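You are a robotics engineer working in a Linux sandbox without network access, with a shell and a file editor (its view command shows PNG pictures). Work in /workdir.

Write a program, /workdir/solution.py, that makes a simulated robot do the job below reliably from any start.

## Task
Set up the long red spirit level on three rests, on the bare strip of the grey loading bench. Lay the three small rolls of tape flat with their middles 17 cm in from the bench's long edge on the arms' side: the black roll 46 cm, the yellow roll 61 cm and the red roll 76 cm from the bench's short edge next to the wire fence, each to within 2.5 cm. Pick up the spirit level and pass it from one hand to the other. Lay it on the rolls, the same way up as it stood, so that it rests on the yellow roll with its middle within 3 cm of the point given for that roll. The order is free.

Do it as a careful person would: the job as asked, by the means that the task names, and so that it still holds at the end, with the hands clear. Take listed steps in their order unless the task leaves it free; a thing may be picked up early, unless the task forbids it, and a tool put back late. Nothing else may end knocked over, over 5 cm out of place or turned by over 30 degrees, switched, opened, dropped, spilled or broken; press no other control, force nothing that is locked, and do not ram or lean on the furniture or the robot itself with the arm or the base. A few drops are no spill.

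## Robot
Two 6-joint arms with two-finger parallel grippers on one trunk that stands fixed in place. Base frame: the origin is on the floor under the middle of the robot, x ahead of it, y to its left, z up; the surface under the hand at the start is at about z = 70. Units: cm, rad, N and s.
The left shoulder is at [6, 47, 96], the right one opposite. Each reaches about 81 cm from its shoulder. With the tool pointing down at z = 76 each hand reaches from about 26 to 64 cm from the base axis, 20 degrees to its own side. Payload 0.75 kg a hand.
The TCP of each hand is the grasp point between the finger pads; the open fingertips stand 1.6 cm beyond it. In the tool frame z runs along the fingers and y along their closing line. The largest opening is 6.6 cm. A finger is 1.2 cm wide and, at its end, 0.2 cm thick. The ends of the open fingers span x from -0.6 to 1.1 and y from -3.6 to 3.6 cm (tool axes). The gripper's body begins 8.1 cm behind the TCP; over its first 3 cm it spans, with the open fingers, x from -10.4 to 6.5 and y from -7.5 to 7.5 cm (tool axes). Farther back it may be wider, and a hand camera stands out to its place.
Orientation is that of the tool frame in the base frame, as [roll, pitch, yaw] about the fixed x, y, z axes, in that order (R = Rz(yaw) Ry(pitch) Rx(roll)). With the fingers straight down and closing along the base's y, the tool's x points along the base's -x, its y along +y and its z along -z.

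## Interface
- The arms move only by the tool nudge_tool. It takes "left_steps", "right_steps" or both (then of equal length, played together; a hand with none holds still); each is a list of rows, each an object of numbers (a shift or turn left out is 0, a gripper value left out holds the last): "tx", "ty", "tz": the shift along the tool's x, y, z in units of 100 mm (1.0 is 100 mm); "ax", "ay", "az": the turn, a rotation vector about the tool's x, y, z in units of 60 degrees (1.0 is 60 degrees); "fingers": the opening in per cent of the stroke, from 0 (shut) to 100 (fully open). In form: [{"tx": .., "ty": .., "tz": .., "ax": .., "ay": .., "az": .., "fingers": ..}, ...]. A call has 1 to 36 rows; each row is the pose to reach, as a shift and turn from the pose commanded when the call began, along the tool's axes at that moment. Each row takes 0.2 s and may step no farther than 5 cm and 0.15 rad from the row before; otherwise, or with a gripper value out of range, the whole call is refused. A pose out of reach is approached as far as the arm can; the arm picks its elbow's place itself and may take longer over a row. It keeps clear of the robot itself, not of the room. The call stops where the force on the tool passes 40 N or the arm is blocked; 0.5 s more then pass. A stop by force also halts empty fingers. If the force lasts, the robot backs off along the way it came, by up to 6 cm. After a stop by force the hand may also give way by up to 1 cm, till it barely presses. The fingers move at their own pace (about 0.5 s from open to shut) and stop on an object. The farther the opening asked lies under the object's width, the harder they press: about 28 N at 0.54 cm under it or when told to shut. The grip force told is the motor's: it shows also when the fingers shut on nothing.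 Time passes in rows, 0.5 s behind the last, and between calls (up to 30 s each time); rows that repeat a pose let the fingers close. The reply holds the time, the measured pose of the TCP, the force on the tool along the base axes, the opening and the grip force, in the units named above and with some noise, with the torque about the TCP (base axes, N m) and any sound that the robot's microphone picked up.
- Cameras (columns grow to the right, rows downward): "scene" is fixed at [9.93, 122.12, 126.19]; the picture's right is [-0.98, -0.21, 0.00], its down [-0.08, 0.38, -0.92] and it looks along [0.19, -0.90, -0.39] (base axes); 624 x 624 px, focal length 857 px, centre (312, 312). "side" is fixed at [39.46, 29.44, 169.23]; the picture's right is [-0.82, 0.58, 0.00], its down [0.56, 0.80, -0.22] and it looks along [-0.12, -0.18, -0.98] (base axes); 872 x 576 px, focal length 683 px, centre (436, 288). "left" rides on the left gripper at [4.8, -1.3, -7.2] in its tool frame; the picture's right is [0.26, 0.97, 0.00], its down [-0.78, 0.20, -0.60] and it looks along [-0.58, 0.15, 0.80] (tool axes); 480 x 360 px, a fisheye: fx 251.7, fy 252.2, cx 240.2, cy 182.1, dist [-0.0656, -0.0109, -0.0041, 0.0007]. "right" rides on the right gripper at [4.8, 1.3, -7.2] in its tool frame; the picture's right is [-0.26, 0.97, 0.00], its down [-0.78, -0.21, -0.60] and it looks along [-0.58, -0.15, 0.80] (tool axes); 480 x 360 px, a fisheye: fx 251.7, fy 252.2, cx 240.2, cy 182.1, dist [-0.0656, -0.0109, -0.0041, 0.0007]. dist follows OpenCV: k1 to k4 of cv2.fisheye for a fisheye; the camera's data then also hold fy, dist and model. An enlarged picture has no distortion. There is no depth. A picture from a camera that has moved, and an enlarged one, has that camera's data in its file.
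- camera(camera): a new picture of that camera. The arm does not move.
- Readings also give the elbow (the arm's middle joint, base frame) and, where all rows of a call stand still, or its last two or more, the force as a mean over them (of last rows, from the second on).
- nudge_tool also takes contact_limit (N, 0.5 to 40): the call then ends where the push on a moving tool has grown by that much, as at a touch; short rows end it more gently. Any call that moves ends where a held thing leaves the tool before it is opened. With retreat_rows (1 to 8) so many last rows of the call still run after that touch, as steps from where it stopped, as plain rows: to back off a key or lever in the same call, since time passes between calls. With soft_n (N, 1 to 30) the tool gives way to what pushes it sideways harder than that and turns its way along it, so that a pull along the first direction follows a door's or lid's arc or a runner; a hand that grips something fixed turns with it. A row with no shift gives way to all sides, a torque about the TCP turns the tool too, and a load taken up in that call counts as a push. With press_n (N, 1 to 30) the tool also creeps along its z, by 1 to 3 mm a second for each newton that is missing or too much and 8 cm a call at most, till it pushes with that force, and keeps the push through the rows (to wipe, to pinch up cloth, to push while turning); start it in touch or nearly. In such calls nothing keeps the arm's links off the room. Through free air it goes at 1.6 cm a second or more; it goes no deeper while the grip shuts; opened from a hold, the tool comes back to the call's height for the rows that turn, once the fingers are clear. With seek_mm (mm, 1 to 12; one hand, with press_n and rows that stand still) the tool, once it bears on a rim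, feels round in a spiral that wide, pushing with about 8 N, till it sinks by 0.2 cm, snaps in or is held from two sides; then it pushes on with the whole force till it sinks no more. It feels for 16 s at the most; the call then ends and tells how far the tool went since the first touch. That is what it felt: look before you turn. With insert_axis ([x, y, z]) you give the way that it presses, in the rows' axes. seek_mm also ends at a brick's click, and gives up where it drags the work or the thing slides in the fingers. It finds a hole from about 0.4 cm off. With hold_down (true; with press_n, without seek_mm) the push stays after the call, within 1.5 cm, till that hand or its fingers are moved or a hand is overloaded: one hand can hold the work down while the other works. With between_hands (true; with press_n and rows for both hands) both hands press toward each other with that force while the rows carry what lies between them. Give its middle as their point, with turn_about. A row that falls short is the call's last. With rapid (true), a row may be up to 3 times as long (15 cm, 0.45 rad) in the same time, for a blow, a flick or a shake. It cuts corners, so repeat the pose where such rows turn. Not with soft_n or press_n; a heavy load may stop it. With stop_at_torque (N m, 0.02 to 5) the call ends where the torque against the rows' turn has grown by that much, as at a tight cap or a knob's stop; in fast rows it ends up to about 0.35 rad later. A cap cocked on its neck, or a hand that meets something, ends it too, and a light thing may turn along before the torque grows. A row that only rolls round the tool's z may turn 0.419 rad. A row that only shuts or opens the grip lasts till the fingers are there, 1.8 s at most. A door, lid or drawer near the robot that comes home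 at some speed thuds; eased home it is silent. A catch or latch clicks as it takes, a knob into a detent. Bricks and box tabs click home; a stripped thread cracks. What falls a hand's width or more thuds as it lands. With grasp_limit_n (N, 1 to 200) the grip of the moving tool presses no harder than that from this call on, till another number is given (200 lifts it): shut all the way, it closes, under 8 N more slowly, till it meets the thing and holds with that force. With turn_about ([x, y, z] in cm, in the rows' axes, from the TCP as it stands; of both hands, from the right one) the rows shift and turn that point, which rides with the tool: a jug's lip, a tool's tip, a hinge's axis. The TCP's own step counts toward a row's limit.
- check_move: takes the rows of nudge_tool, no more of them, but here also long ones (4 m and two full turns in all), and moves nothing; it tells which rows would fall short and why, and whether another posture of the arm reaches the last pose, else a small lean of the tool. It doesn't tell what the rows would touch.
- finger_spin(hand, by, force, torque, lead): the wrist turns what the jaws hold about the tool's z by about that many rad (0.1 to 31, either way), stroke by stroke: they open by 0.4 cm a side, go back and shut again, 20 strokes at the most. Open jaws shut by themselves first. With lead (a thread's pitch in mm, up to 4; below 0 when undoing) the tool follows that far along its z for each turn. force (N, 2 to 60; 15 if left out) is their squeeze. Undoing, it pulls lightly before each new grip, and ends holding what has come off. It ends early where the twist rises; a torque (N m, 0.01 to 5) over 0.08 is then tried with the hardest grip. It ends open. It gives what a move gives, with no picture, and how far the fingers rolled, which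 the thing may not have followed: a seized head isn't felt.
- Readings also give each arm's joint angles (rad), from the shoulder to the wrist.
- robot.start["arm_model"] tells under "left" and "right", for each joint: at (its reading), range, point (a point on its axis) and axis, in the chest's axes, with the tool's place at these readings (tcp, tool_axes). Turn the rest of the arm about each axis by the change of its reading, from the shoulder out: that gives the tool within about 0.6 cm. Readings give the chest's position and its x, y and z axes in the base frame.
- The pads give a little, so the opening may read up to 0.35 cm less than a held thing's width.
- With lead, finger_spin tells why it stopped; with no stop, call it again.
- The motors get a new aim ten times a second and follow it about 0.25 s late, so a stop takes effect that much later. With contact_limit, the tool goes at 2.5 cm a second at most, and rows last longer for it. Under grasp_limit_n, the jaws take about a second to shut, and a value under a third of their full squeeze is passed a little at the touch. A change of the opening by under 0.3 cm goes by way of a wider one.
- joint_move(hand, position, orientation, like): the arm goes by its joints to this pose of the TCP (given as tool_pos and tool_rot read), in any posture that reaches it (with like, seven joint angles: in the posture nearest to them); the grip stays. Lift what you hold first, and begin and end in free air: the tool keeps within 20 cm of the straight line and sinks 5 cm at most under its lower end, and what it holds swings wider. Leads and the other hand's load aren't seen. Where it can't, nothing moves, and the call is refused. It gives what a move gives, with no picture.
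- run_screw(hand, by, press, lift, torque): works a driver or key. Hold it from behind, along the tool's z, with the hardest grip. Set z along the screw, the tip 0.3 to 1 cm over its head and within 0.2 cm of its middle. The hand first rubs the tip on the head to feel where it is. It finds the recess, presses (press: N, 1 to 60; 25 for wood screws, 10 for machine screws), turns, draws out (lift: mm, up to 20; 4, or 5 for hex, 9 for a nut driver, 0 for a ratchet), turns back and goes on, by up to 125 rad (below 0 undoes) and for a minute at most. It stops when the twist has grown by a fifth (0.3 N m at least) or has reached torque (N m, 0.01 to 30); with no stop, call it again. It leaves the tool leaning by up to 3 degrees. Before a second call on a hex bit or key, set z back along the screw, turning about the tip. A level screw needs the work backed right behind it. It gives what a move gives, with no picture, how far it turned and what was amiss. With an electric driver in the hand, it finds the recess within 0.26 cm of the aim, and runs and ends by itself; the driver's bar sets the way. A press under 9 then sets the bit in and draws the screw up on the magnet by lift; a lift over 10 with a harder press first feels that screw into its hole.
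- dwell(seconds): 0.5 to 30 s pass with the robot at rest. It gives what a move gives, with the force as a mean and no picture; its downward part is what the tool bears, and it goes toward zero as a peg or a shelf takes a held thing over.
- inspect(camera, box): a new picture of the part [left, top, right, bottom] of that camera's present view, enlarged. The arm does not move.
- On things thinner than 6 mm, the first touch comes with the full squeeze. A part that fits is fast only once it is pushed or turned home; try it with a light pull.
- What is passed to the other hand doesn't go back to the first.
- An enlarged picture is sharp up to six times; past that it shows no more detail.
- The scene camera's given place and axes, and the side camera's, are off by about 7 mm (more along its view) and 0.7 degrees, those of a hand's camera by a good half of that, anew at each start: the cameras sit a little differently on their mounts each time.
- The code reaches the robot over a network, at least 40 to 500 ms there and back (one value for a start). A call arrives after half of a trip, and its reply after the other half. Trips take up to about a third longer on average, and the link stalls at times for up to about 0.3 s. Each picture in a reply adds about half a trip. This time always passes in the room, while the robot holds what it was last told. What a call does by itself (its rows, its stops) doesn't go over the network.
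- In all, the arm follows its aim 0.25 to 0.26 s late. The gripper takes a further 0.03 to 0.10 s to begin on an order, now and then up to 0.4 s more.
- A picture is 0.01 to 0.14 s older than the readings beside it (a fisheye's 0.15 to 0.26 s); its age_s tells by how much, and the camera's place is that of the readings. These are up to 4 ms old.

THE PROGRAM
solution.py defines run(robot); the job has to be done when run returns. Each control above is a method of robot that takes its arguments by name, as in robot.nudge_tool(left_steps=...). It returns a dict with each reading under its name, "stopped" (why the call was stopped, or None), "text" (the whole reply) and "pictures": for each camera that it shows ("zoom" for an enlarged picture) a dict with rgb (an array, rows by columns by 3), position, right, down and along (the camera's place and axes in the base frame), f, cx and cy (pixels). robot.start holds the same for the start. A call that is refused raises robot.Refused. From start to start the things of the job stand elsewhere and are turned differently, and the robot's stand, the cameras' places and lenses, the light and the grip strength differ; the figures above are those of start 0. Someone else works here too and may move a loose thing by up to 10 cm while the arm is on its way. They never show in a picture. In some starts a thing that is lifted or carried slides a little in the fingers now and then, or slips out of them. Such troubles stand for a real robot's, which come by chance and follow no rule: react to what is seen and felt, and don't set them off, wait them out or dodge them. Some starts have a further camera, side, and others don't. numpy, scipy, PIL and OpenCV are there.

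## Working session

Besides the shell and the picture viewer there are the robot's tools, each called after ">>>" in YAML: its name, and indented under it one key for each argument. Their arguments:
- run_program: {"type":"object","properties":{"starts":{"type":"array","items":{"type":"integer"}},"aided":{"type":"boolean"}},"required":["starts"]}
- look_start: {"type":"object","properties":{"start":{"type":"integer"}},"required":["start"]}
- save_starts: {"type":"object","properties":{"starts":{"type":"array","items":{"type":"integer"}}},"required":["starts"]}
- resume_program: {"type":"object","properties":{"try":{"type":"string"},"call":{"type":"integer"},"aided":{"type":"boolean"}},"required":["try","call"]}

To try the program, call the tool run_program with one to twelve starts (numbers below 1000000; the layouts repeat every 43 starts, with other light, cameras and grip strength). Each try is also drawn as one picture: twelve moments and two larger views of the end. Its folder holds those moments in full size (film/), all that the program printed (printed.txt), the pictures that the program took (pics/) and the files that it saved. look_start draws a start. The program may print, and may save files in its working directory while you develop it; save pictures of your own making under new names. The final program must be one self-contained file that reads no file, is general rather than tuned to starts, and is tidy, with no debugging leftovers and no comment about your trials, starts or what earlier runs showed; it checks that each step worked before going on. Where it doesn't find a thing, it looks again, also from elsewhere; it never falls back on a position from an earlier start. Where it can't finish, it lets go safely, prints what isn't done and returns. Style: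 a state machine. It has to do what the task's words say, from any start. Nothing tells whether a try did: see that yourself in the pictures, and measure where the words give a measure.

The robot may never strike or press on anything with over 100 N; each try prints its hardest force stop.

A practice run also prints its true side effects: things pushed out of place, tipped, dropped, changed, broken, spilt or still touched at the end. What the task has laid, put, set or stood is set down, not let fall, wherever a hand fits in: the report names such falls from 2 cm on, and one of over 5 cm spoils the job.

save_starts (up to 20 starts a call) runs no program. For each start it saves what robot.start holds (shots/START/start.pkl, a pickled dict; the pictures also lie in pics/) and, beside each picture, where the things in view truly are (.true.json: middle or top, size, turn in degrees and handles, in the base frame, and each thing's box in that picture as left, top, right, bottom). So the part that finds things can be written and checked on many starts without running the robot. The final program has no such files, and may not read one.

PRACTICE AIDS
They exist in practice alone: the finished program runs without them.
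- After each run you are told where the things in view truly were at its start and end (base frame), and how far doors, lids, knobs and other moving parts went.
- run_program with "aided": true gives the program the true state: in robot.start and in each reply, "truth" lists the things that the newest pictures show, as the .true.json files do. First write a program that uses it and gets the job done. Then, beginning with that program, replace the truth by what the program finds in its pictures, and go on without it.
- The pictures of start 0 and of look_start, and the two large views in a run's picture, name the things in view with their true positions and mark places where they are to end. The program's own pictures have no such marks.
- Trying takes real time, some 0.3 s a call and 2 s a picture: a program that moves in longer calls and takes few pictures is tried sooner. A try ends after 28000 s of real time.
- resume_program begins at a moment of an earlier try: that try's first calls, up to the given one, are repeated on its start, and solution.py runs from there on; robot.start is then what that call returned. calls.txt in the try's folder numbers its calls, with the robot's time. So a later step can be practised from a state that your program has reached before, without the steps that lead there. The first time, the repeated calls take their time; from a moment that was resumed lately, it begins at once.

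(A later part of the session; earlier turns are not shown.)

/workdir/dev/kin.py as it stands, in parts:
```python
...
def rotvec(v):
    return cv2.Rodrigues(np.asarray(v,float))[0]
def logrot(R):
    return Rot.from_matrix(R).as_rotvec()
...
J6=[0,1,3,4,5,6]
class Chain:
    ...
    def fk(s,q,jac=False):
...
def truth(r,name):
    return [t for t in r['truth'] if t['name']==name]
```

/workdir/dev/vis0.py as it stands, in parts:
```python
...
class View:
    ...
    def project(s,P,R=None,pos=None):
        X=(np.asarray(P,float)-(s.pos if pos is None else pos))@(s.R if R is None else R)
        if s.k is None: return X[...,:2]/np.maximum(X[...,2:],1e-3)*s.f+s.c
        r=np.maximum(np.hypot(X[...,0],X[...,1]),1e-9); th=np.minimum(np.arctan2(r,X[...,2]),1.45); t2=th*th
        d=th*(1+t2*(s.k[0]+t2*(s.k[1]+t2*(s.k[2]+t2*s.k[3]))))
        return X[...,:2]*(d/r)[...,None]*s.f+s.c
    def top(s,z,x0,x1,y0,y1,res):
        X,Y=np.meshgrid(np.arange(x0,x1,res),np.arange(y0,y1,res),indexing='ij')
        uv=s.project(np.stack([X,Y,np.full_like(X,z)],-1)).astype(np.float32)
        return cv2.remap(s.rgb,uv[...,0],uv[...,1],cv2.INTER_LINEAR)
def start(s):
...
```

View /workdir/my/a.png

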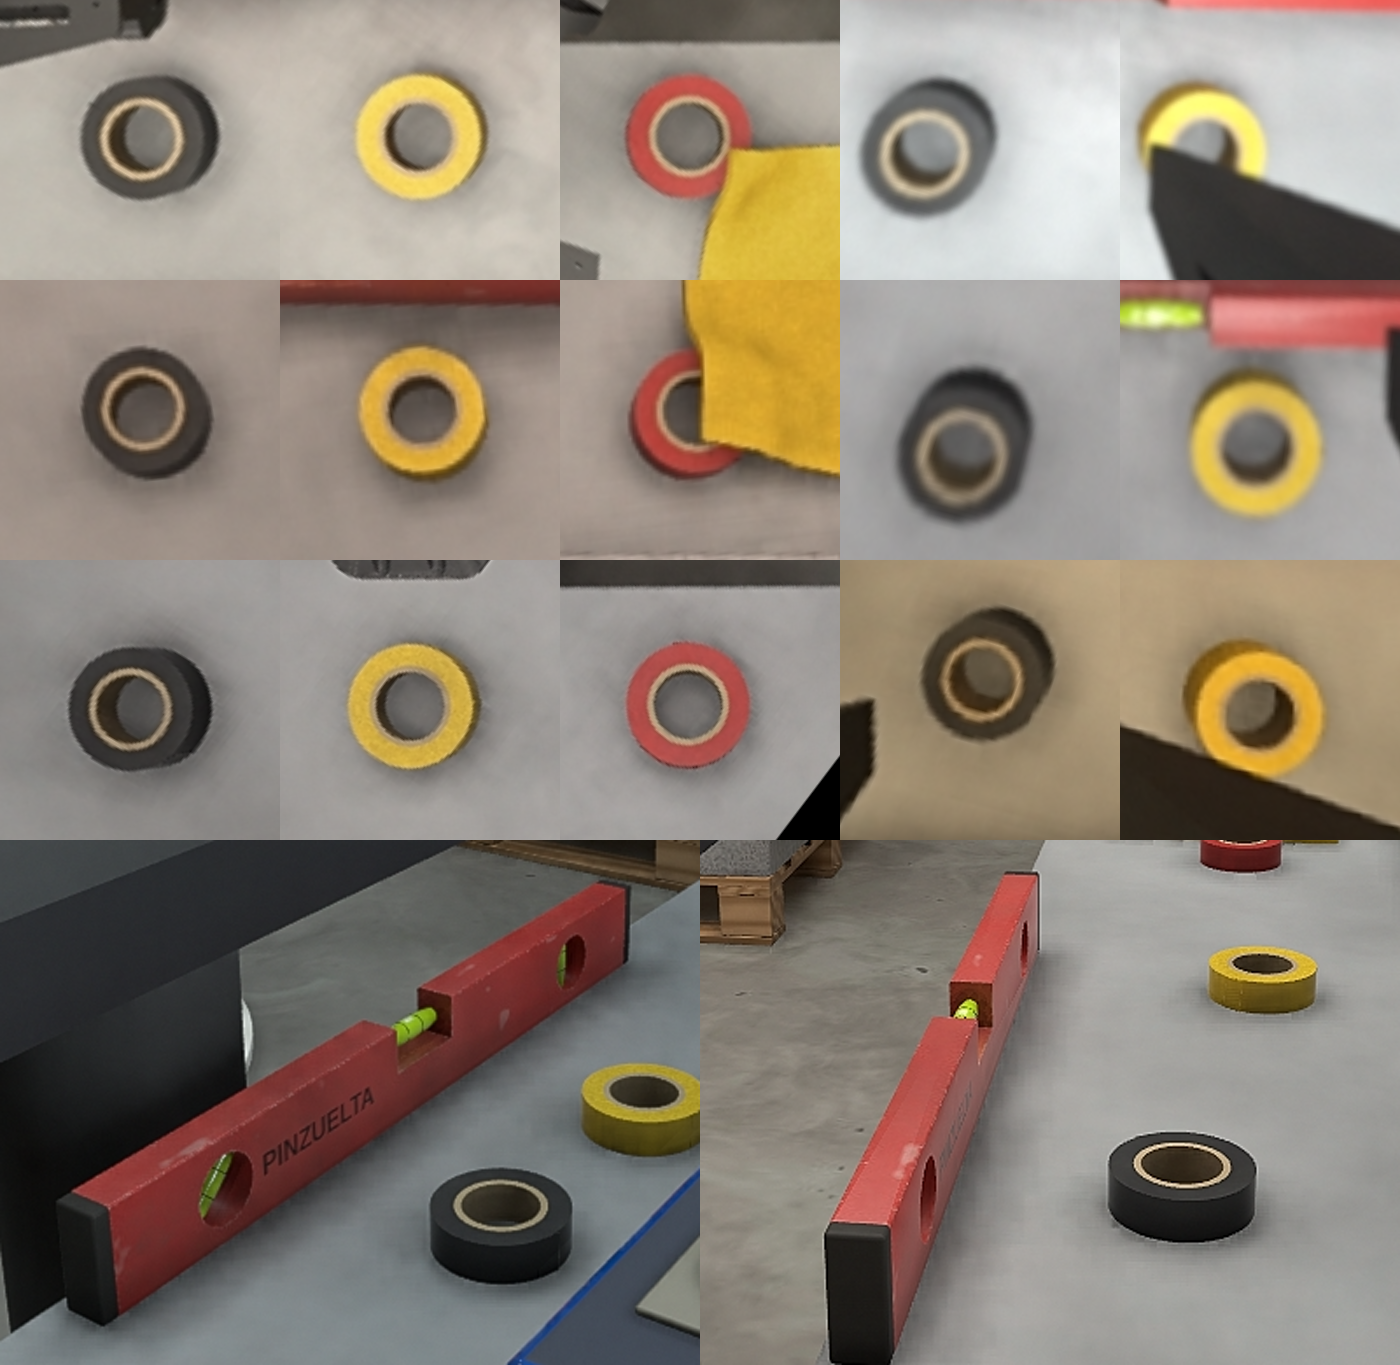

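```bash
cd /workdir; cat > dev/pnp.py <<'E'
from vis0 import *
from scipy.optimize import least_squares
np.set_printoptions(linewidth=200,suppress=True,precision=2)
def sample(img,uv):
    uv=uv.astype(np.float32); return cv2.remap(img,uv[...,0],uv[...,1],cv2.INTER_LINEAR,borderMode=cv2.BORDER_REPLICATE)
def roll_pts(c,cam,n=40):
    a=np.arange(n)*2*np.pi/n; d=np.c_[np.cos(a),np.sin(a),0*a]; t=np.c_[-np.sin(a),np.cos(a),0*a]
    P=np.array([c[0],c[1],70])+3.1*d
    near=((cam-P)*d).sum(1)>0
    P[~near,2]+=1.9
    return P,t,d
def line(a,b,out,step=1.5):
    a=np.array(a,float);b=np.array(b,float);n=int(np.linalg.norm(b-a)/step)
    P=a+(b-a)*((np.arange(n)+.5)/n)[:,None]
    return P,np.tile((b-a)/np.linalg.norm(b-a),(n,1)),np.tile(np.array(out,float),(n,1))
def search(v,img,P,T,O,R,pos,rng,valid,thr):
    uv=v.project(P,R,pos); t=v.project(P+0.05*T,R,pos)-uv; n=np.c_[-t[:,1],t[:,0]]; n/=np.linalg.norm(n,axis=1)[:,None]+1e-12
    n*=np.sign(((v.project(P+0.05*O,R,pos)-uv)*n).sum(1))[:,None]
    s=np.arange(-rng-1,rng+1.01,0.5); G=uv[:,None]+s[None,:,None]*n[:,None]
    pr=sample(img,G); ok=sample(valid,G)>0.99
    g=(pr[:,4:]-pr[:,:-4])*(ok[:,4:]&ok[:,:-4]); i=np.clip(g.argmax(1),1,g.shape[1]-2); k=np.arange(len(P))
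    a,b,c=g[k,i-1],g[k,i],g[k,i+1]; off=s[2:-2][i]+0.5*np.clip(0.5*(a-c)/np.minimum(a-2*b+c,-1e-6),-1,1)
    good=(b>thr)&(a>0)&(c>0)&(b>=a)&(b>=c)&(sample(valid,uv[:,None])[:,0]>0.99)
    return P[good],(uv+off[:,None]*n)[good],n[good]
def pnp(v,tr,valid,draw=None):
    xc,yc,_=truth({'truth':tr},'loading bench bare strip')[0]['top']
    f=cv2.GaussianBlur(v.rgb.astype(np.float32),(0,0),0.7)
    X,Y=np.meshgrid(np.arange(xc-10,xc+10),np.arange(-40,40)); uv=v.project(np.stack([X,Y,0*X+70],-1)); ok=sample(valid,uv)>.99
    f=f/np.median(sample(f,uv)[ok],0)
    mn=f.min(2); red=-(f[...,0]-f[...,1])
    x=np.zeros(6)
    for rng in (14,10,6,4,3,2):
        R=rotvec(x[:3])@v.R; pos=v.pos+x[3:]; obs=[]
        for t in truth({'truth':tr},'insulating tape'):
            sz=3.1*250/np.linalg.norm(pos-t['centre'])
            obs.append(search(v,mn,*roll_pts(t['centre'],pos),R,pos,rng,valid,0.08))
        e=xc-15
        for L in (line([e,yc-61,70],[e,yc+61,70],[-1,0,0]),line([e,yc-61,70],[e+28,yc-61,70],[0,-1,0]),line([e,yc+61,70],[e+28,yc+61,70],[0,1,0])):
            obs.append(search(v,-f[...,1],*L,R,pos,rng,valid,0.06))
        for t in truth({'truth':tr},'spirit level'):
            c=t['centre']
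            for sg in (-1,1):
                z=70 if (pos[0]-c[0])*sg>1.1 else 75.2
                for a,b in ((-21,-3.5),(3.5,21)):
                    obs.append(search(v,red,*line([c[0]+sg*1.1,c[1]+a,z],[c[0]+sg*1.1,c[1]+b,z],[sg,0,0],1),R,pos,rng,valid,0.08))
        P,U,N=[np.vstack(k) for k in zip(*obs)]
        fn=lambda x:np.r_[((v.project(P,rotvec(x[:3])@v.R,v.pos+x[3:])-U)*N).sum(1),x[:3]/0.1,x[3:]/1.5]
        o=least_squares(fn,x,loss='cauchy',f_scale=max(0.4,rng/5)); x=o.x
    r=fn(x)[:-6]; cov=np.linalg.inv(o.jac.T@o.jac)*0.25
    if draw is not None:
        im=cv2.resize(v.rgb,None,fx=2,fy=2)
        for u in v.project(P,rotvec(x[:3])@v.R,v.pos+x[3:]): cv2.circle(im,tuple(int(k*2+.5) for k in u),1,(0,255,0),-1)
        draw.append(im)
    return x,np.sqrt(np.diag(cov)),(np.abs(r)<0.8).mean(),len(r)
if __name__=='__main__':
  out={}
  for s in (2,3,8):
    log=pickle.load(open(f'runs/005_start{s}/log.pkl','rb')); tr=start(s)['truth']; dr=[]
    for h in ('right','left'):
        its=[]; last=None
        for name,k,r,cmd in log:
            if 'left_tool_pos' in r: last=r
            if h in r['pictures'] and last[h+'_width']>6.5: its.append((last,View(r['pictures'][h])))
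        mx=np.percentile([v.rgb.max(2) for _,v in its],90,axis=0); valid=cv2.erode((mx>75).astype(np.float32),np.ones((9,9)),borderValue=0)
        for r,v in its:
            x,sd,inl,n=pnp(v,tr,valid,dr)
            p=np.array(r[h+'_tool_pos']); Rt=Rot.from_euler('xyz',r[h+'_tool_rot']).as_matrix()
            dp=v.pos+x[3:]+rotvec(x[:3])@(p-v.pos)-p
            out.setdefault((s,h),[]).append((r,x,sd,inl,v))
            if s==3: print(s,h,p.round(0),'rot',np.degrees(x[:3]),'tool',np.degrees(Rt.T@x[:3]),'cam',x[3:],'tcp',dp,'sd %.2f %.2f inl %.2f %d'%(np.degrees(sd[:3]).max(),sd[3:].max(),inl,n))
  for k in out:
      for it in out[k]: it[4].rgb=None
  pickle.dump(out,open('my/pnp.pkl','wb'))
E
python3 dev/pnp.py
```

```text
3 right [ 34. -11.  98.] rot [ 2.05  7.03 -0.2 ] tool [-2.06  7.03  0.1 ] cam [ 1.79 -0.67  1.46] tcp [ 0.87 -0.42  0.89] sd 0.36 0.22 inl 0.76 169
3 right [42. -5. 84.] rot [ 1.04  2.81 -1.04] tool [-1.91  1.99  1.56] cam [ 0.18 -0.84  0.7 ] tcp [-0.08 -0.85  0.43] sd 0.71 0.26 inl 0.92 76
3 right [ 32. -13.  95.] rot [ 1.83  6.95 -0.37] tool [-6.83 -2.03  0.99] cam [ 1.73 -1.03  1.77] tcp [ 0.96 -0.82  1.86] sd 0.42 0.24 inl 0.84 181
3 right [ 35. -11.  88.] rot [ 1.69  2.58 -1.19] tool [-2.82 -0.45  1.67] cam [-0.16 -0.75  0.56] tcp [-0.34 -0.64  0.55] sd 0.69 0.31 inl 0.96 106
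3 right [ 40. -22.  93.] rot [ 3.57  2.58 -0.49] tool [-2.61 -3.47  0.9 ] cam [-0.02 -0.82  0.33] tcp [-0.24 -0.45  0.65] sd 0.41 0.20 inl 0.91 178
3 right [35. -2. 93.] rot [-0.09  3.75 -1.17] tool [0.5  3.75 1.08] cam [ 0.31 -0.92  0.45] tcp [-0.03 -1.08 -0.02] sd 0.42 0.20 inl 0.97 131
3 right [ 35. -20.  93.] rot [ 1.    3.88 -1.78] tool [-1.86  2.8   2.82] cam [ 0.45 -0.64  0.8 ] tcp [ 0.21 -0.77  0.38] sd 0.32 0.14 inl 0.87 183
3 right [ 42. -28.  88.] rot [4.14 0.49 1.6 ] tool [-4.4  -0.57 -0.52] cam [ 1.08 -1.74 -0.76] tcp [ 1.01 -1.14 -0.77] sd 0.64 0.22 inl 0.93 57
3 right [36. -2. 88.] rot [ 0.63  3.71 -0.91] tool [-0.67  3.65  1.1 ] cam [ 0.4  -0.81  0.69] tcp [-0.01 -0.84  0.28] sd 0.23 0.08 inl 0.96 145
3 right [42. -0. 83.] rot [ 1.62  1.64 -0.24] tool [-1.91 -1.11  0.72] cam [-0.11 -0.97  0.81] tcp [-0.26 -0.81  0.89] sd 0.45 0.15 inl 0.91 117
3 right [ 37. -16.  84.] rot [ 2.29  2.84 -1.37] tool [-2.81 -2.27  1.46] cam [-0.03 -0.91  0.5 ] tcp [-0.26 -0.66  0.65] sd 0.37 0.14 inl 0.94 180
3 right [40. -9. 89.] rot [ 1.54  2.36 -0.6 ] tool [-2.2   1.69  0.78] cam [-0.32 -0.55  0.72] tcp [-0.6  -0.42  0.52] sd 0.60 0.27 inl 0.89 127
3 right [31. -4. 89.] rot [-0.15  4.39 -1.59] tool [0.38 4.43 1.45] cam [ 0.61 -0.79  0.78] tcp [ 0.16 -0.98  0.28] sd 0.16 0.06 inl 0.91 187
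3 right [27. -7. 87.] rot [ 0.99  3.95 -1.16] tool [-3.41  2.13  1.31] cam [ 0.43 -0.7   0.82] tcp [-0.01 -0.67  0.56] sd 0.20 0.07 inl 0.88 152
3 right [40.  1. 92.] rot [ 1.63  4.9  -0.18] tool [-0.22  5.16  0.28] cam [0.37 0.06 2.69] tcp [-0.09  0.19  2.06] sd 0.43 0.24 inl 0.87 90
3 right [ 34. -18.  89.] rot [ 3.81  6.17 -1.31] tool [-4.08  6.05  1.01] cam [ 1.1  -0.87  2.79] tcp [ 0.24 -0.45  2.3 ] sd 0.48 0.23 inl 0.82 96
3 right [ 34. -24.  87.] rot [ -2.24 -17.95  -3.06] tool [16.24 -8.24 -2.15] cam [-7.61  1.67 -3.  ] tcp [-5.91  1.19 -1.41] sd 1.15 0.59 inl 0.71 51
3 right [ 39. -15.  88.] rot [ 1.55 12.55 -1.42] tool [-1.57 12.54  1.48] cam [ 4.47 -0.2   1.76] tcp [ 2.76 -0.09  0.86] sd 0.62 0.30 inl 0.82 110
3 left [ 43.  30. 103.] rot [ 3.62  0.35 -2.33] tool [-3.64  0.34  2.3 ] cam [-0.08  0.01  0.78] tcp [-0.06  0.27  0.84] sd 0.32 0.22 inl 0.90 104
3 left [32.  0. 93.] rot [-0.81  2.35 -3.18] tool [2.06 2.35 2.56] cam [ 1.69  2.42 -0.16] tcp [ 1.57  1.95 -0.48] sd 0.29 0.12 inl 0.77 102
3 left [29. 22. 93.] rot [ 3.25 -0.11 -3.35] tool [-2.74  2.17  3.1 ] cam [0.74 0.47 1.14] tcp [0.65 0.68 1.04] sd 0.19 0.09 inl 0.84 142
3 left [27. -1. 92.] rot [ 3.01 -2.62 -3.14] tool [-1.98  1.7   4.35] cam [0.26 0.84 0.33] tcp [0.13 0.86 0.19] sd 0.20 0.10 inl 0.94 124
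3 left [28. 12. 88.] rot [ 3.12  0.15 -3.97] tool [-0.78  3.07  3.93] cam [1.32 0.35 1.48] tcp [1.05 0.63 1.28] sd 0.26 0.11 inl 0.69 194
3 left [32. 10. 84.] rot [ 2.79 -0.55 -3.74] tool [-1.78 -0.88  4.26] cam [-0.28  0.51  0.74] tcp [-0.1   0.39  0.9 ] sd 0.13 0.07 inl 0.95 132
3 left [40. 17. 95.] rot [ 3.54 -2.83 -2.75] tool [-4.71  0.58  2.35] cam [-0.85  0.3   0.65] tcp [-0.57  0.57  0.73] sd 0.48 0.27 inl 0.93 85
3 left [30. 25. 94.] rot [ 3.24  0.3  -3.53] tool [-3.05  0.3   3.71] cam [0.22 0.53 1.05] tcp [0.26 0.59 1.1 ] sd 0.15 0.07 inl 0.95 189
3 left [42.  2. 92.] rot [ 4.2   6.64 -3.22] tool [3.52 7.27 2.65] cam [4.35 0.01 1.16] tcp [3.36 0.25 0.36] sd 1.20 0.55 inl 0.89 38
3 left [34. 20. 87.] rot [ 2.91 -0.53 -3.71] tool [-3.1   1.1   3.43] cam [0.21 0.61 0.85] tcp [0.21 0.72 0.84] sd 0.35 0.14 inl 0.99 83
3 left [36.  8. 94.] rot [ 1.64  4.18 -2.79] tool [-2.47  3.66  2.91] cam [2.33 0.9  2.07] tcp [1.93 0.88 1.81] sd 0.40 0.22 inl 0.78 145
3 left [30. 12. 83.] rot [-3.33  0.34 -2.6 ] tool [ 3.88 -0.46  1.65] cam [-1.3   3.59  2.41] tcp [-1.35  2.95  2.39] sd 0.51 0.19 inl 0.56 45
3 left [30.  1. 83.] rot [ 2.97 -0.82 -3.23] tool [-2.26 -1.01  3.72] cam [-0.21  0.35  0.64] tcp [-0.04  0.32  0.81] sd 0.15 0.06 inl 0.82 158
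3 left [33. -0. 94.] rot [-1.47  3.05 -2.94] tool [2.33 3.02 2.35] cam [ 1.94  2.83 -0.14] tcp [ 1.77  2.34 -0.56] sd 0.33 0.14 inl 0.72 89
3 left [28.  4. 86.] rot [ 2.58 -1.58 -4.6 ] tool [0.94 2.41 4.86] cam [0.44 0.98 0.54] tcp [-0.08  1.02  0.23] sd 0.19 0.08 inl 0.77 150
3 left [27. 15. 86.] rot [ 3.17 -0.75 -3.69] tool [-2.17  2.65  3.53] cam [0.76 0.31 1.18] tcp [0.65 0.56 1.03] sd 0.12 0.05 inl 0.94 201
3 left [33. 11. 92.] rot [ 3.15 -1.66 -3.1 ] tool [-2.75  2.5   2.91] cam [0.51 0.37 0.87] tcp [0.54 0.65 0.75] sd 0.23 0.10 inl 0.87 183
3 left [38. 15. 88.] rot [ 2.95 -2.34 -3.37] tool [-2.93 -2.31  3.4 ] cam [-0.96  0.5   0.3 ] tcp [-0.6   0.56  0.57] sd 0.53 0.23 inl 0.89 132
```

```bash
cd /workdir; cat > dev/t.py <<'E'
from vis0 import *
# mean finger silhouette over starts, and a hull model over it
ims=[]
for h in ('left','right'):
    A=np.array([start(s)['pictures'][h]['rgb'].astype(np.float32).mean(2) for s in range(0,60,2)])
    ims.append(np.repeat(A.mean(0)[...,None],3,2).astype(np.uint8))
log=pickle.load(open('runs/005_start3/log.pkl','rb'))
its=[]
for name,k,r,cmd in log:
    if 'left_tool_pos' in r: last=r
    if 'right' in r['pictures']: its.append((last,View(r['pictures']['right'])))
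FING=np.array([[-0.5,0,1.6],[0.8,0,1.6],[-0.5,0.3,1.6],[0.8,0.3,1.6],[-2.6,0.2,-3.5],[2.6,0.2,-3.5],[-2.6,2.4,-3.5],[2.6,2.4,-3.5],[-3,0.3,-6],[3,0.3,-6],[-3,2.6,-6],[3,2.6,-6]])
def overlay(im,v,r,h):
    im=cv2.resize(cv2.convertScaleAbs(im,alpha=1.6),None,fx=1.3,fy=1.3)
    p=np.array(r[h+'_tool_pos']); R=Rot.from_euler('xyz',r[h+'_tool_rot']).as_matrix(); w=r[h+'_width']
    for sg in (-1,1):
        F=(FING+[0,w/2,0])*[1,sg,1]
        for i in range(len(F)):
            for j in (i^1,i^2,i+4):
                if j<len(F):
                    u=v.project(p+np.linspace(F[i],F[j],8)@R.T)*1.3
                    cv2.polylines(im,[u.astype(np.int32)],False,(0,255,0),1)
    return im
d=start(0); out=[overlay(ims[i],View(d['pictures'][h]),d,h) for i,h in enumerate(('left','right'))]
out+=[overlay(v.rgb,v,r,'right') for r,v in [its[-5],its[-3],its[-2],its[-1]]]
cv2.imwrite('my/a.png',np.vstack([np.hstack(out[:3]),np.hstack(out[3:])])[:,:,::-1])
E
python3 dev/t.py
```

```text
(no output)
```

View /workdir/my/a.png

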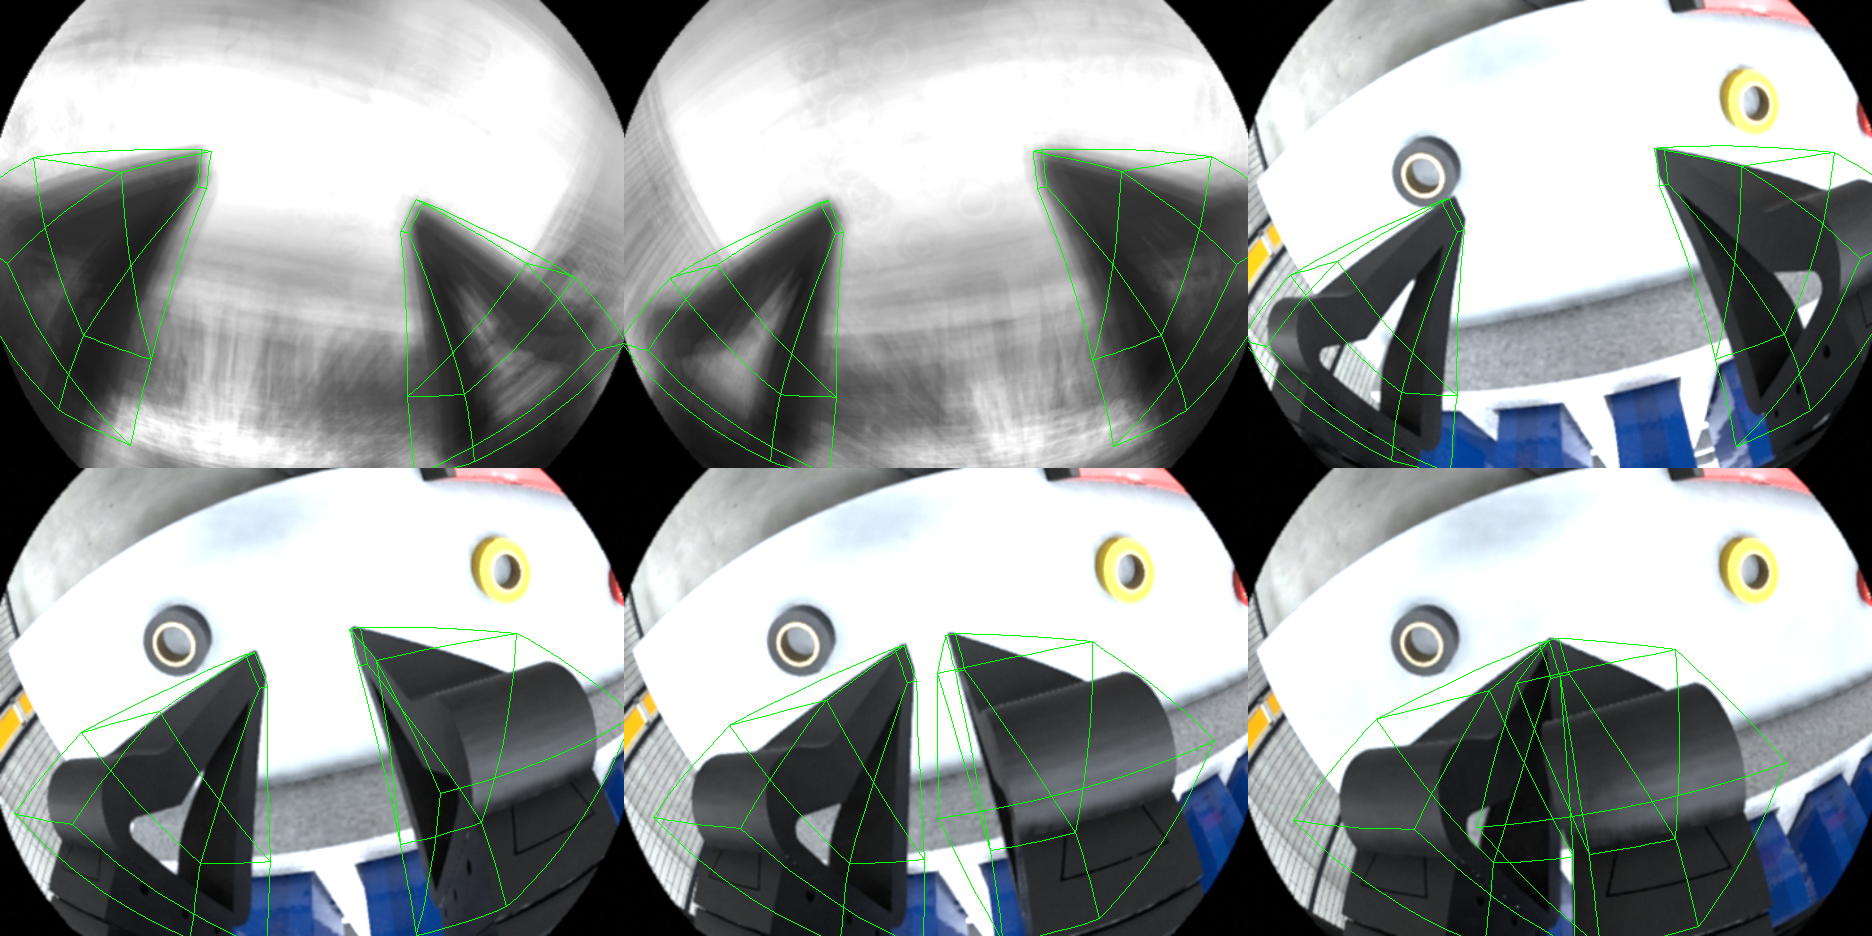

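```bash
cd /workdir; cat > dev/an3.py <<'E'
from pnp import *
import pnp as PN
FING=np.array([[-0.5,0,1.6],[0.8,0,1.6],[-0.5,0.3,1.6],[0.8,0.3,1.6],[-2.6,0.2,-3.5],[2.6,0.2,-3.5],[-2.6,2.4,-3.5],[2.6,2.4,-3.5],[-3,0.3,-8],[3,0.3,-8],[-3,2.6,-8],[3,2.6,-8]])
def mask(v,r,h):
    p=np.array(r[h+'_tool_pos']); R=Rot.from_euler('xyz',r[h+'_tool_rot']).as_matrix(); w=r[h+'_width']
    m=np.zeros((360,480),np.uint8); cv2.circle(m,(240,182),232,1,-1)
    for sg in (-1,1):
        F=(FING+[0,w/2,0])*[1,sg,1]
        F=np.vstack([np.linspace(a,b,6) for a in F for b in F])
        cv2.fillConvexPoly(m,cv2.convexHull(v.project(p+F@R.T).astype(np.int32)),0)
    return cv2.erode(m,np.ones((13,13)),borderValue=0).astype(np.float32)
def obs(v,tr,valid,R,pos,rng):
    xc,yc,_=truth({'truth':tr},'loading bench bare strip')[0]['top']
    if not hasattr(v,'mn'):
        f=cv2.GaussianBlur(v.rgb.astype(np.float32),(0,0),0.7)
        X,Y=np.meshgrid(np.arange(xc-10,xc+10),np.arange(-40,40)); uv=v.project(np.stack([X,Y,0*X+70],-1)); ok=sample(valid,uv)>.99
        f=f/np.median(sample(f,uv)[ok],0); v.mn=f.min(2); v.red=-(f[...,0]-f[...,1]); v.g=-f[...,1]
    o=[]
    for t in truth({'truth':tr},'insulating tape'): o.append(search(v,v.mn,*roll_pts(t['centre'],pos),R,pos,rng,valid,0.08))
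    e=xc-15
    for L in (line([e,yc-61,70],[e,yc+61,70],[-1,0,0]),line([e,yc-61,70],[e+28,yc-61,70],[0,-1,0])):
        P,U,N=search(v,v.g,*L,R,pos,rng,valid,0.06)
        k=(sample(v.red,(U+3*N)[:,None])[:,0]>-0.1)&(sample(v.red,(U-3*N)[:,None])[:,0]>-0.1) if len(P) else np.zeros(0,bool)
        o.append((P[k],U[k],N[k]))
    for t in truth({'truth':tr},'spirit level'):
        c=t['centre']
        for sg in (-1,1):
            z=70 if (pos[0]-c[0])*sg>1.1 else 75.2
            if z==70: continue
            for a,b in ((-21,-3.5),(3.5,21)):
                o.append(search(v,v.red,*line([c[0]+sg*1.1,c[1]+a,z],[c[0]+sg*1.1,c[1]+b,z],[sg,0,0],1),R,pos,rng,valid,0.08))
    return [np.vstack(k) for k in zip(*o)]
old=pickle.load(open('my/pnp.pkl','rb')); OUT={}
for s in (2,3,8):
    log=pickle.load(open(f'runs/005_start{s}/log.pkl','rb')); tr=start(s)['truth']
    for h in ('right','left'):
        ch=Chain(log[0][2],h); its=[]
        for name,k,r,cmd in log:
            if 'left_tool_pos' in r: last=r
            if h in r['pictures'] and last[h+'_width']>6.5:
                v=View(r['pictures'][h]); q=np.array(last[h+'_joint angles'])[J6]
                its.append((last,v,q,mask(v,last,h),ch.fk(q)))
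        def cam(x,it):
            r,v,q,m,(p0,R0)=it
            p1,R1=ch.fk(q+x[:6]); A=R1@R0.T
            return A@R0@rotvec(x[6:9])@R0.T@v.R, p1+A@(v.pos-p0)+R1@x[9:12]+x[12:15]
        pri=np.r_[[0.05]*6,[0.007]*3,[0.3]*3,[1.0]*3]
        def f0(x):
            res=[x/pri]
            for it,(r,xx,sd,inl,_) in zip(its,old[s,h]):
                R,pos=cam(x,it); res.append(np.r_[logrot(R@it[1].R.T)-xx[:3],pos-it[1].pos-xx[3:]]/np.r_[[0.01]*3,[0.3]*3]*(inl>0.85))
            return np.concatenate(res)
        x=least_squares(f0,np.zeros(15),loss='cauchy',x_scale=pri).x
        for rng in (6,4):
            O=[obs(it[1],tr,it[3],*cam(x,it),rng) for it in its]
            def f1(x):
                return np.concatenate([x/pri]+[((it[1].project(P,*cam(x,it))-U)*N).sum(1)/3 for it,(P,U,N) in zip(its,O)])
            x=least_squares(f1,x,loss='cauchy',f_scale=0.5,x_scale=pri).x
        print(s,h,'dq',np.degrees(x[:6]),'mount',np.degrees(x[6:9]),x[9:12],'base',x[12:],'px',np.median(np.abs(f1(x)[15:]))*3)
        E=[]
        for it in its:
            R,pos=cam(x,it); v=it[1]; y=np.zeros(6)
            for rng in (5,3,2):
                P,U,N=obs(v,tr,it[3],rotvec(y[:3])@R,pos+y[3:],rng)
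                fn=lambda y:np.r_[((v.project(P,rotvec(y[:3])@R,pos+y[3:])-U)*N).sum(1),y[:3]/0.02,y[3:]/0.5]
                o=least_squares(fn,y,loss='cauchy',f_scale=0.6); y=o.x
            E.append(np.r_[np.degrees(y[:3]),y[3:],np.median(np.abs(fn(y)[:-6]))])
            OUT.setdefault((s,h),[]).append((it[0],it[2],v.R,v.pos,rotvec(y[:3])@R,pos+y[3:],o.jac.T@o.jac))
        print('     per-view rms',np.sqrt(np.mean(np.square(E),0)))
pickle.dump(OUT,open('my/pnp2.pkl','wb'))
E
python3 dev/an3.py
```

```text
2 right dq [-1.1  -0.05 -0.01  3.52 -0.9   0.45] mount [-0.04  0.26  0.  ] [ 0.4   0.04 -0.18] base [-0.26 -0.25  0.21] px 0.3358521427510486
     per-view rms [0.21 1.54 0.22 0.66 0.15 0.37 0.21]
2 left dq [ 0.51  0.15  0.35 -1.81 -1.38 -2.46] mount [-0.01 -0.11  0.  ] [0.03 0.35 0.34] base [-0.2  -0.13  0.36] px 0.2786226199066775
     per-view rms [0.5  0.61 0.18 0.17 0.33 0.29 0.18]
3 right dq [-1.74 -0.27 -0.26  4.43  1.89 -2.41] mount [-0.1  -0.28 -0.02] [ 0.1   0.1  -0.15] base [ 0.2  -0.25  0.08] px 0.31160174666264906
     per-view rms [0.61 2.25 0.11 1.16 0.21 0.72 0.23]
3 left dq [ 0.99  0.06  0.58 -2.87  0.74 -1.32] mount [-0.07  0.56  0.  ] [ 0.24  0.25 -0.95] base [ 0.6  -0.19  0.17] px 0.30509063246521373
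     per-view rms [0.65 0.52 0.5  0.21 0.39 0.38 0.24]
8 right dq [ 1.46  1.21 -0.42 -4.81 -2.44  5.44] mount [0.24 0.17 0.02] [ 0.48 -0.14 -0.35] base [-0.76  0.25  0.68] px 0.3253089333584467
     per-view rms [0.52 1.51 0.14 0.72 0.32 0.73 0.22]
8 left dq [-0.42  0.14 -0.59  0.19 -0.24  2.15] mount [ 0.12  0.46 -0.02] [-0.66  0.26  0.29] base [-0.83 -0.17 -0.16] px 0.4396595190324635
     per-view rms [0.49 1.65 0.28 0.6  0.34 0.86 0.18]
```

```bash
cd /workdir; python3 - <<'E'
s=open('dev/an3.py').read()
i=s.index("old=pickle")
head=s[:i].replace("return [np.vstack(k) for k in zip(*o)]","return [np.vstack(k) for k in zip(*o)]+[np.concatenate([np.full(len(k[0]),min(i,5)) for i,k in enumerate(o)])]")
open('dev/an4.py','w').write(head+'''
old=pickle.load(open('my/pnp2.pkl','rb'))
for s in (2,3,8):
    log=pickle.load(open(f'runs/005_start{s}/log.pkl','rb')); tr=start(s)['truth']
    for h in ('right','left'):
        ch=Chain(log[0][2],h); its=[]
        for name,k,r,cmd in log:
            if 'left_tool_pos' in r: last=r
            if h in r['pictures'] and last[h+'_width']>6.5:
                v=View(r['pictures'][h]); q=np.array(last[h+'_joint angles'])[J6]
                p,R,J,Pj=ch.fk(q,True); A=J[3:].T
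                ms=[(Pj[2],0.6,1),(Pj[3],0.5,2),(Pj[4],0.4,3),(p-R[:,2]*12-R[:,0]*1.5,0.9,5)]
                g=np.array([sum(m*np.cross(c-Pj[j],[0,0,-0.0981])@A[j] for c,m,n in ms if j<=n) for j in range(6)])
                its.append((last,v,q,mask(v,last,h),(p,R),g))
        def cam(x,it):
            r,v,q,m,(p0,R0),g=it
            p1,R1=ch.fk(q+x[:6]+np.r_[0,x[22:26],0]*g); A=R1@R0.T
            return A@R0@rotvec(x[6:9])@R0.T@v.R, p1+A@(v.pos-p0)+R1@x[9:12]+x[12:15]
        pri=np.r_[[0.05]*6,[0.007]*3,[0.3]*3,[0.5]*3,[1]*3,1,1,1,1,[0.005,0.005,0.03,0.03]]
        def f0(x):
            res=[x/pri]
            for it,o in zip(its,old[s,h]):
                R,pos=cam(x,it); res.append(np.r_[logrot(R@o[4].T),pos-o[5]]/np.r_[[0.01]*3,[0.3]*3])
            return np.concatenate(res)
        x=least_squares(f0,np.zeros(26),loss='cauchy',x_scale=pri).x
        def res(x,it,O,y=np.zeros(6)):
            P,U,N,K=O; P=P.copy(); P[K==3,0]+=x[18]; P[K==4,1]+=x[19]; R,pos=cam(x,it)
            b=np.r_[x[15:18],0,0,x[20]][K]
            return ((it[1].project(P,rotvec(y[:3])@R,pos+y[3:])-U)*N).sum(1)+b
        for rng in (6,4):
            O=[obs(it[1],tr,it[3],*cam(x,it),rng) for it in its]
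            f1=lambda x:np.concatenate([x/pri]+[res(x,it,o)/2 for it,o in zip(its,O)])
            x=least_squares(f1,x,loss='cauchy',f_scale=0.4,x_scale=pri).x
        print(s,h,'dq',np.degrees(x[:6]),'mount',np.degrees(x[6:9]),x[9:12],'base',x[12:15],'px %.2f'%(np.median(np.abs(f1(x)[26:]))*2))
        E=[]
        for it,o in zip(its,O):
            fn=lambda y:np.r_[res(x,it,o,y),y[:3]/0.02,y[3:]/0.5]
            y=least_squares(fn,np.zeros(6),loss='cauchy',f_scale=0.6).x
            E.append(np.r_[np.degrees(y[:3]),y[3:],np.median(np.abs(fn(y)[:-6]))])
        print('     bias',x[15:21],'sag deg/Nm',np.degrees(x[22:]),'per-view rms',np.sqrt(np.mean(np.square(E),0)))
''')
E
python3 dev/an4.py
```

```text
2 right dq [-1.14 -0.14  0.    3.51 -0.76  0.43] mount [-0.01  0.22  0.  ] [ 0.41  0.05 -0.26] base [-0.27 -0.2   0.03] px 0.18
     bias [-0.34 -0.29 -0.36  0.1   0.11 -0.18] sag deg/Nm [ 0.   -0.01  0.11 -0.22] per-view rms [0.17 0.59 0.17 0.23 0.1  0.26 0.14]
2 left dq [ 0.57 -0.47  0.64 -1.86 -1.41 -2.39] mount [-0.03 -0.07  0.  ] [0.   0.37 0.34] base [-0.15 -0.14  0.12] px 0.18
     bias [-0.12 -0.26 -0.3   0.2   0.16 -0.25] sag deg/Nm [ 0.03 -0.01 -0.07  0.11] per-view rms [0.31 0.33 0.16 0.1  0.21 0.2  0.16]
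3 right dq [-1.61 -0.92  0.22  4.33  1.86 -2.31] mount [-0.06 -0.36 -0.02] [ 0.1   0.1  -0.21] base [ 0.31 -0.21 -0.17] px 0.16
     bias [-0.3  -0.22 -0.33  0.58 -0.06 -0.17] sag deg/Nm [ 0.03 -0.04  0.2   0.08] per-view rms [0.1  0.17 0.05 0.09 0.06 0.08 0.13]
3 left dq [ 0.91  0.72  0.2  -2.76  0.88 -1.4 ] mount [-0.2  0.4  0. ] [ 0.35  0.19 -0.83] base [ 0.61 -0.18  0.39] px 0.20
     bias [-0.17 -0.28 -0.36  0.1   0.32  0.03] sag deg/Nm [-0.02 -0.01  0.04 -0.02] per-view rms [0.46 0.42 0.48 0.12 0.3  0.26 0.22]
8 right dq [ 1.53  1.63 -0.51 -4.83 -2.36  5.49] mount [ 0.31 -0.02  0.01] [ 0.55 -0.12 -0.37] base [-0.68  0.23  0.68] px 0.19
     bias [-0.24 -0.21 -0.28  0.51 -0.18  0.26] sag deg/Nm [-0.02 -0.02  0.05 -0.02] per-view rms [0.09 0.23 0.08 0.09 0.07 0.1  0.13]
8 left dq [-0.11 -0.05 -0.42  0.09 -0.45  2.3 ] mount [ 0.05  0.31 -0.02] [-0.58  0.22  0.53] base [-0.54 -0.09 -0.03] px 0.19
     bias [-0.27 -0.26 -0.27  0.5   0.86 -0.4 ] sag deg/Nm [0.   0.04 0.04 0.02] per-view rms [0.18 0.48 0.15 0.12 0.13 0.44 0.15]
```

```bash
cd /workdir; cat > dev/fing.py <<'E'
from pnp import *
# finger outline: A = far inner corner, B = near inner corner, C = near outer corner; D,E = ends of the two long edges
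def model(g,w,h):
    xa,xb,t,dx,dy,ex,ey=g; out=[]
    for sg in (-1,1):
        m=np.array([1,sg,1]); o=np.array([0,w/2,0])
        A,B,C=[(np.array(p)+o)*m for p in ([xa,0,1.6],[xb,0,1.6],[xb,t,1.6])]
        D=(np.array([xa-dx,dy,-0.9])+o)*m; E=(np.array([xb+ex,t+ey,-0.9])+o)*m
        for a,b,n,outw,lo in ((A,B,5,[0,-sg,0.3],.15),(A,D,8,[-1,-sg,0],.1),(C,E,10,[1,sg,0.5],.1)):
            s=np.linspace(lo,1-lo,n)[:,None]; out.append((a+(b-a)*s,np.tile((b-a)/np.linalg.norm(b-a),(n,1)),np.tile(np.array(outw,float),(n,1))))
    return [np.vstack(k) for k in zip(*out)]
def toolview(pic,r,h):
    v=View(pic); p=np.array(r[h+'_tool_pos']); R=Rot.from_euler('xyz',r[h+'_tool_rot']).as_matrix()
    v.pos=R.T@(v.pos-p); v.R=R.T@v.R; v.w=r[h+'_width']; v.h=h
    g=cv2.GaussianBlur(v.rgb[...,1].astype(np.float32),(0,0),0.7); v.g=g/np.percentile(g[40:140,120:360],70); v.rgb=None; return v
G=[]
for s in range(60):
    d=start(s)
    for h in ('left','right'): G.append([toolview(d['pictures'][h],d,h)])
print([ (g[0].pos.round(2)) for g in G[:6]])
for s in (2,3,8):
    log=pickle.load(open(f'runs/005_start{s}/log.pkl','rb'))
    for h in ('left','right'):
        its=[]
        for name,k,r,cmd in log:
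            if 'left_tool_pos' in r: last=r
            if h in r['pictures']: its.append(toolview(r['pictures'][h],last,h))
        G.append(its[-5:-2])
valid=np.ones((360,480),np.float32)
def assoc(v,g,t,rng):
    P,T,O=model(g,v.w,v.h); Pg,U,N=search(v,v.g,P,T,O,v.R,v.pos+t,rng,valid,0.15)
    idx=np.array([np.where((P==p).all(1))[0][0] for p in Pg]); return idx,U,N
g=np.array([-0.35,0.85,0.2,0.8,0.1,0.6,0.9]); T=np.zeros((len(G),3))
def res(v,g,t,o): return ((v.project(model(g,v.w,v.h)[0][o[0]],v.R,v.pos+t)-o[1])*o[2]).sum(1)
for rng in (20,12,6,3,3):
    O=[[assoc(v,g,t,rng) for v in vs] for vs,t in zip(G,T)]
    for it in range(4):
        H=np.zeros((7,7));b=np.zeros(7);keep=[]
        for vs,t,os in zip(G,T,O):
            f=lambda g,t:np.concatenate([res(v,g,t,o) for v,o in zip(vs,os)])
            r=f(g,t); Jg=np.array([(f(g+1e-4*e,t)-r)/1e-4 for e in np.eye(7)]).T; Jt=np.array([(f(g,t+1e-4*e)-r)/1e-4 for e in np.eye(3)]).T
            w=1/(1+(r/(rng/3))**2)
            Htt=Jt.T@(Jt*w[:,None])+np.eye(3)/0.3**2; Hgt=Jg.T@(Jt*w[:,None]); bt=Jt.T@(w*r)+t/0.3**2
            H+=Jg.T@(Jg*w[:,None])-Hgt@np.linalg.solve(Htt,Hgt.T); b+=Jg.T@(w*r)-Hgt@np.linalg.solve(Htt,bt); keep.append((Htt,Hgt,bt,r))
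        dg=-np.linalg.solve(H+np.eye(7),b); g=g+dg
        for i,(Htt,Hgt,bt,r) in enumerate(keep): T[i]-=np.linalg.solve(Htt,bt+Hgt.T@dg)
    print(rng,g,'T mean',T[0:120:2].mean(0),T[1:120:2].mean(0),'sd',T.std(0),'res',np.median(np.abs(np.concatenate([k[3] for k in keep]))))
print(T[-6:], np.abs(T).max(0))
E
python3 dev/fing.py
cat > dev/t.py <<'E'
from vis0 import *
ims=[]
for s in (2,10,4):
    d=start(s); v=View(d['pictures']['side']); xc,yc,_=truth(d,'loading bench bare strip')[0]['top']
    a=v.top(70,xc-20,xc+25,yc-66,yc+66,0.1).copy()
    for x in (-15,15): cv2.line(a,(0,(x+20)*10),(1320,(x+20)*10),(0,255,0),1)
    for y in (-61,61): cv2.line(a,((y+66)*10,0),((y+66)*10,450),(0,255,0),1)
    for t in truth(d,'insulating tape'): cv2.circle(a,(int((t['centre'][1]-yc+66)*10),int((t['centre'][0]-xc+20)*10)),31,(0,255,0),1)
    ims.append(a[:450,:1320])
d=start(10); v=View(d['pictures']['side']); c=truth(d,'spirit level')[0]['centre']
a=v.top(75.2,c[0]-4,c[0]+4,c[1]-26.4,c[1]+26.4,0.04).copy()
for y in range(-25,26): cv2.line(a,(int((y+26.4)*25),0),(int((y+26.4)*25),20 if y%5 else 40),(0,255,0),1)
ims.append(a[:,:1320])
cv2.imwrite('my/a.png',np.vstack(ims[:2]+ims[3:])[:,:,::-1])
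E
python3 dev/t.py
```

```text
[array([ 4.85, -1.29, -7.21]), array([ 4.83,  1.37, -7.2 ]), array([ 4.83, -1.3 , -7.26]), array([ 4.92,  1.25, -7.21]), array([ 4.86, -1.29, -7.21]), array([ 4.88,  1.36, -7.19])]
20 [-0.15  0.82  0.2   0.92  0.24  0.51  1.1 ] T mean [0.01 0.05 0.07] [-0.03 -0.01 -0.04] sd [0.36 0.25 0.4 ] res 0.2797863588256264
12 [-0.17  0.8   0.21  0.86  0.23  0.51  1.07] T mean [0.01 0.05 0.04] [-0.02 -0.   -0.1 ] sd [0.35 0.25 0.41] res 0.20226242912443182
6 [-0.17  0.8   0.22  0.87  0.23  0.51  1.06] T mean [0.01 0.05 0.04] [-0.02 -0.   -0.09] sd [0.35 0.25 0.41] res 0.19930827592206868
3 [-0.17  0.8   0.22  0.87  0.23  0.51  1.07] T mean [0.01 0.05 0.04] [-0.02 -0.   -0.09] sd [0.35 0.25 0.4 ] res 0.19343234785496277
3 [-0.17  0.8   0.22  0.87  0.23  0.51  1.07] T mean [0.01 0.05 0.04] [-0.02 -0.   -0.09] sd [0.35 0.25 0.4 ] res 0.19542650052414642
[[-0.03  0.37  0.32]
 [ 0.38  0.01 -0.19]
 [ 0.42  0.18 -0.78]
 [ 0.1  -0.04 -0.29]
 [-0.41  0.19  0.52]
 [ 0.5  -0.15 -0.35]] [1.11 0.62 1.5 ]
```

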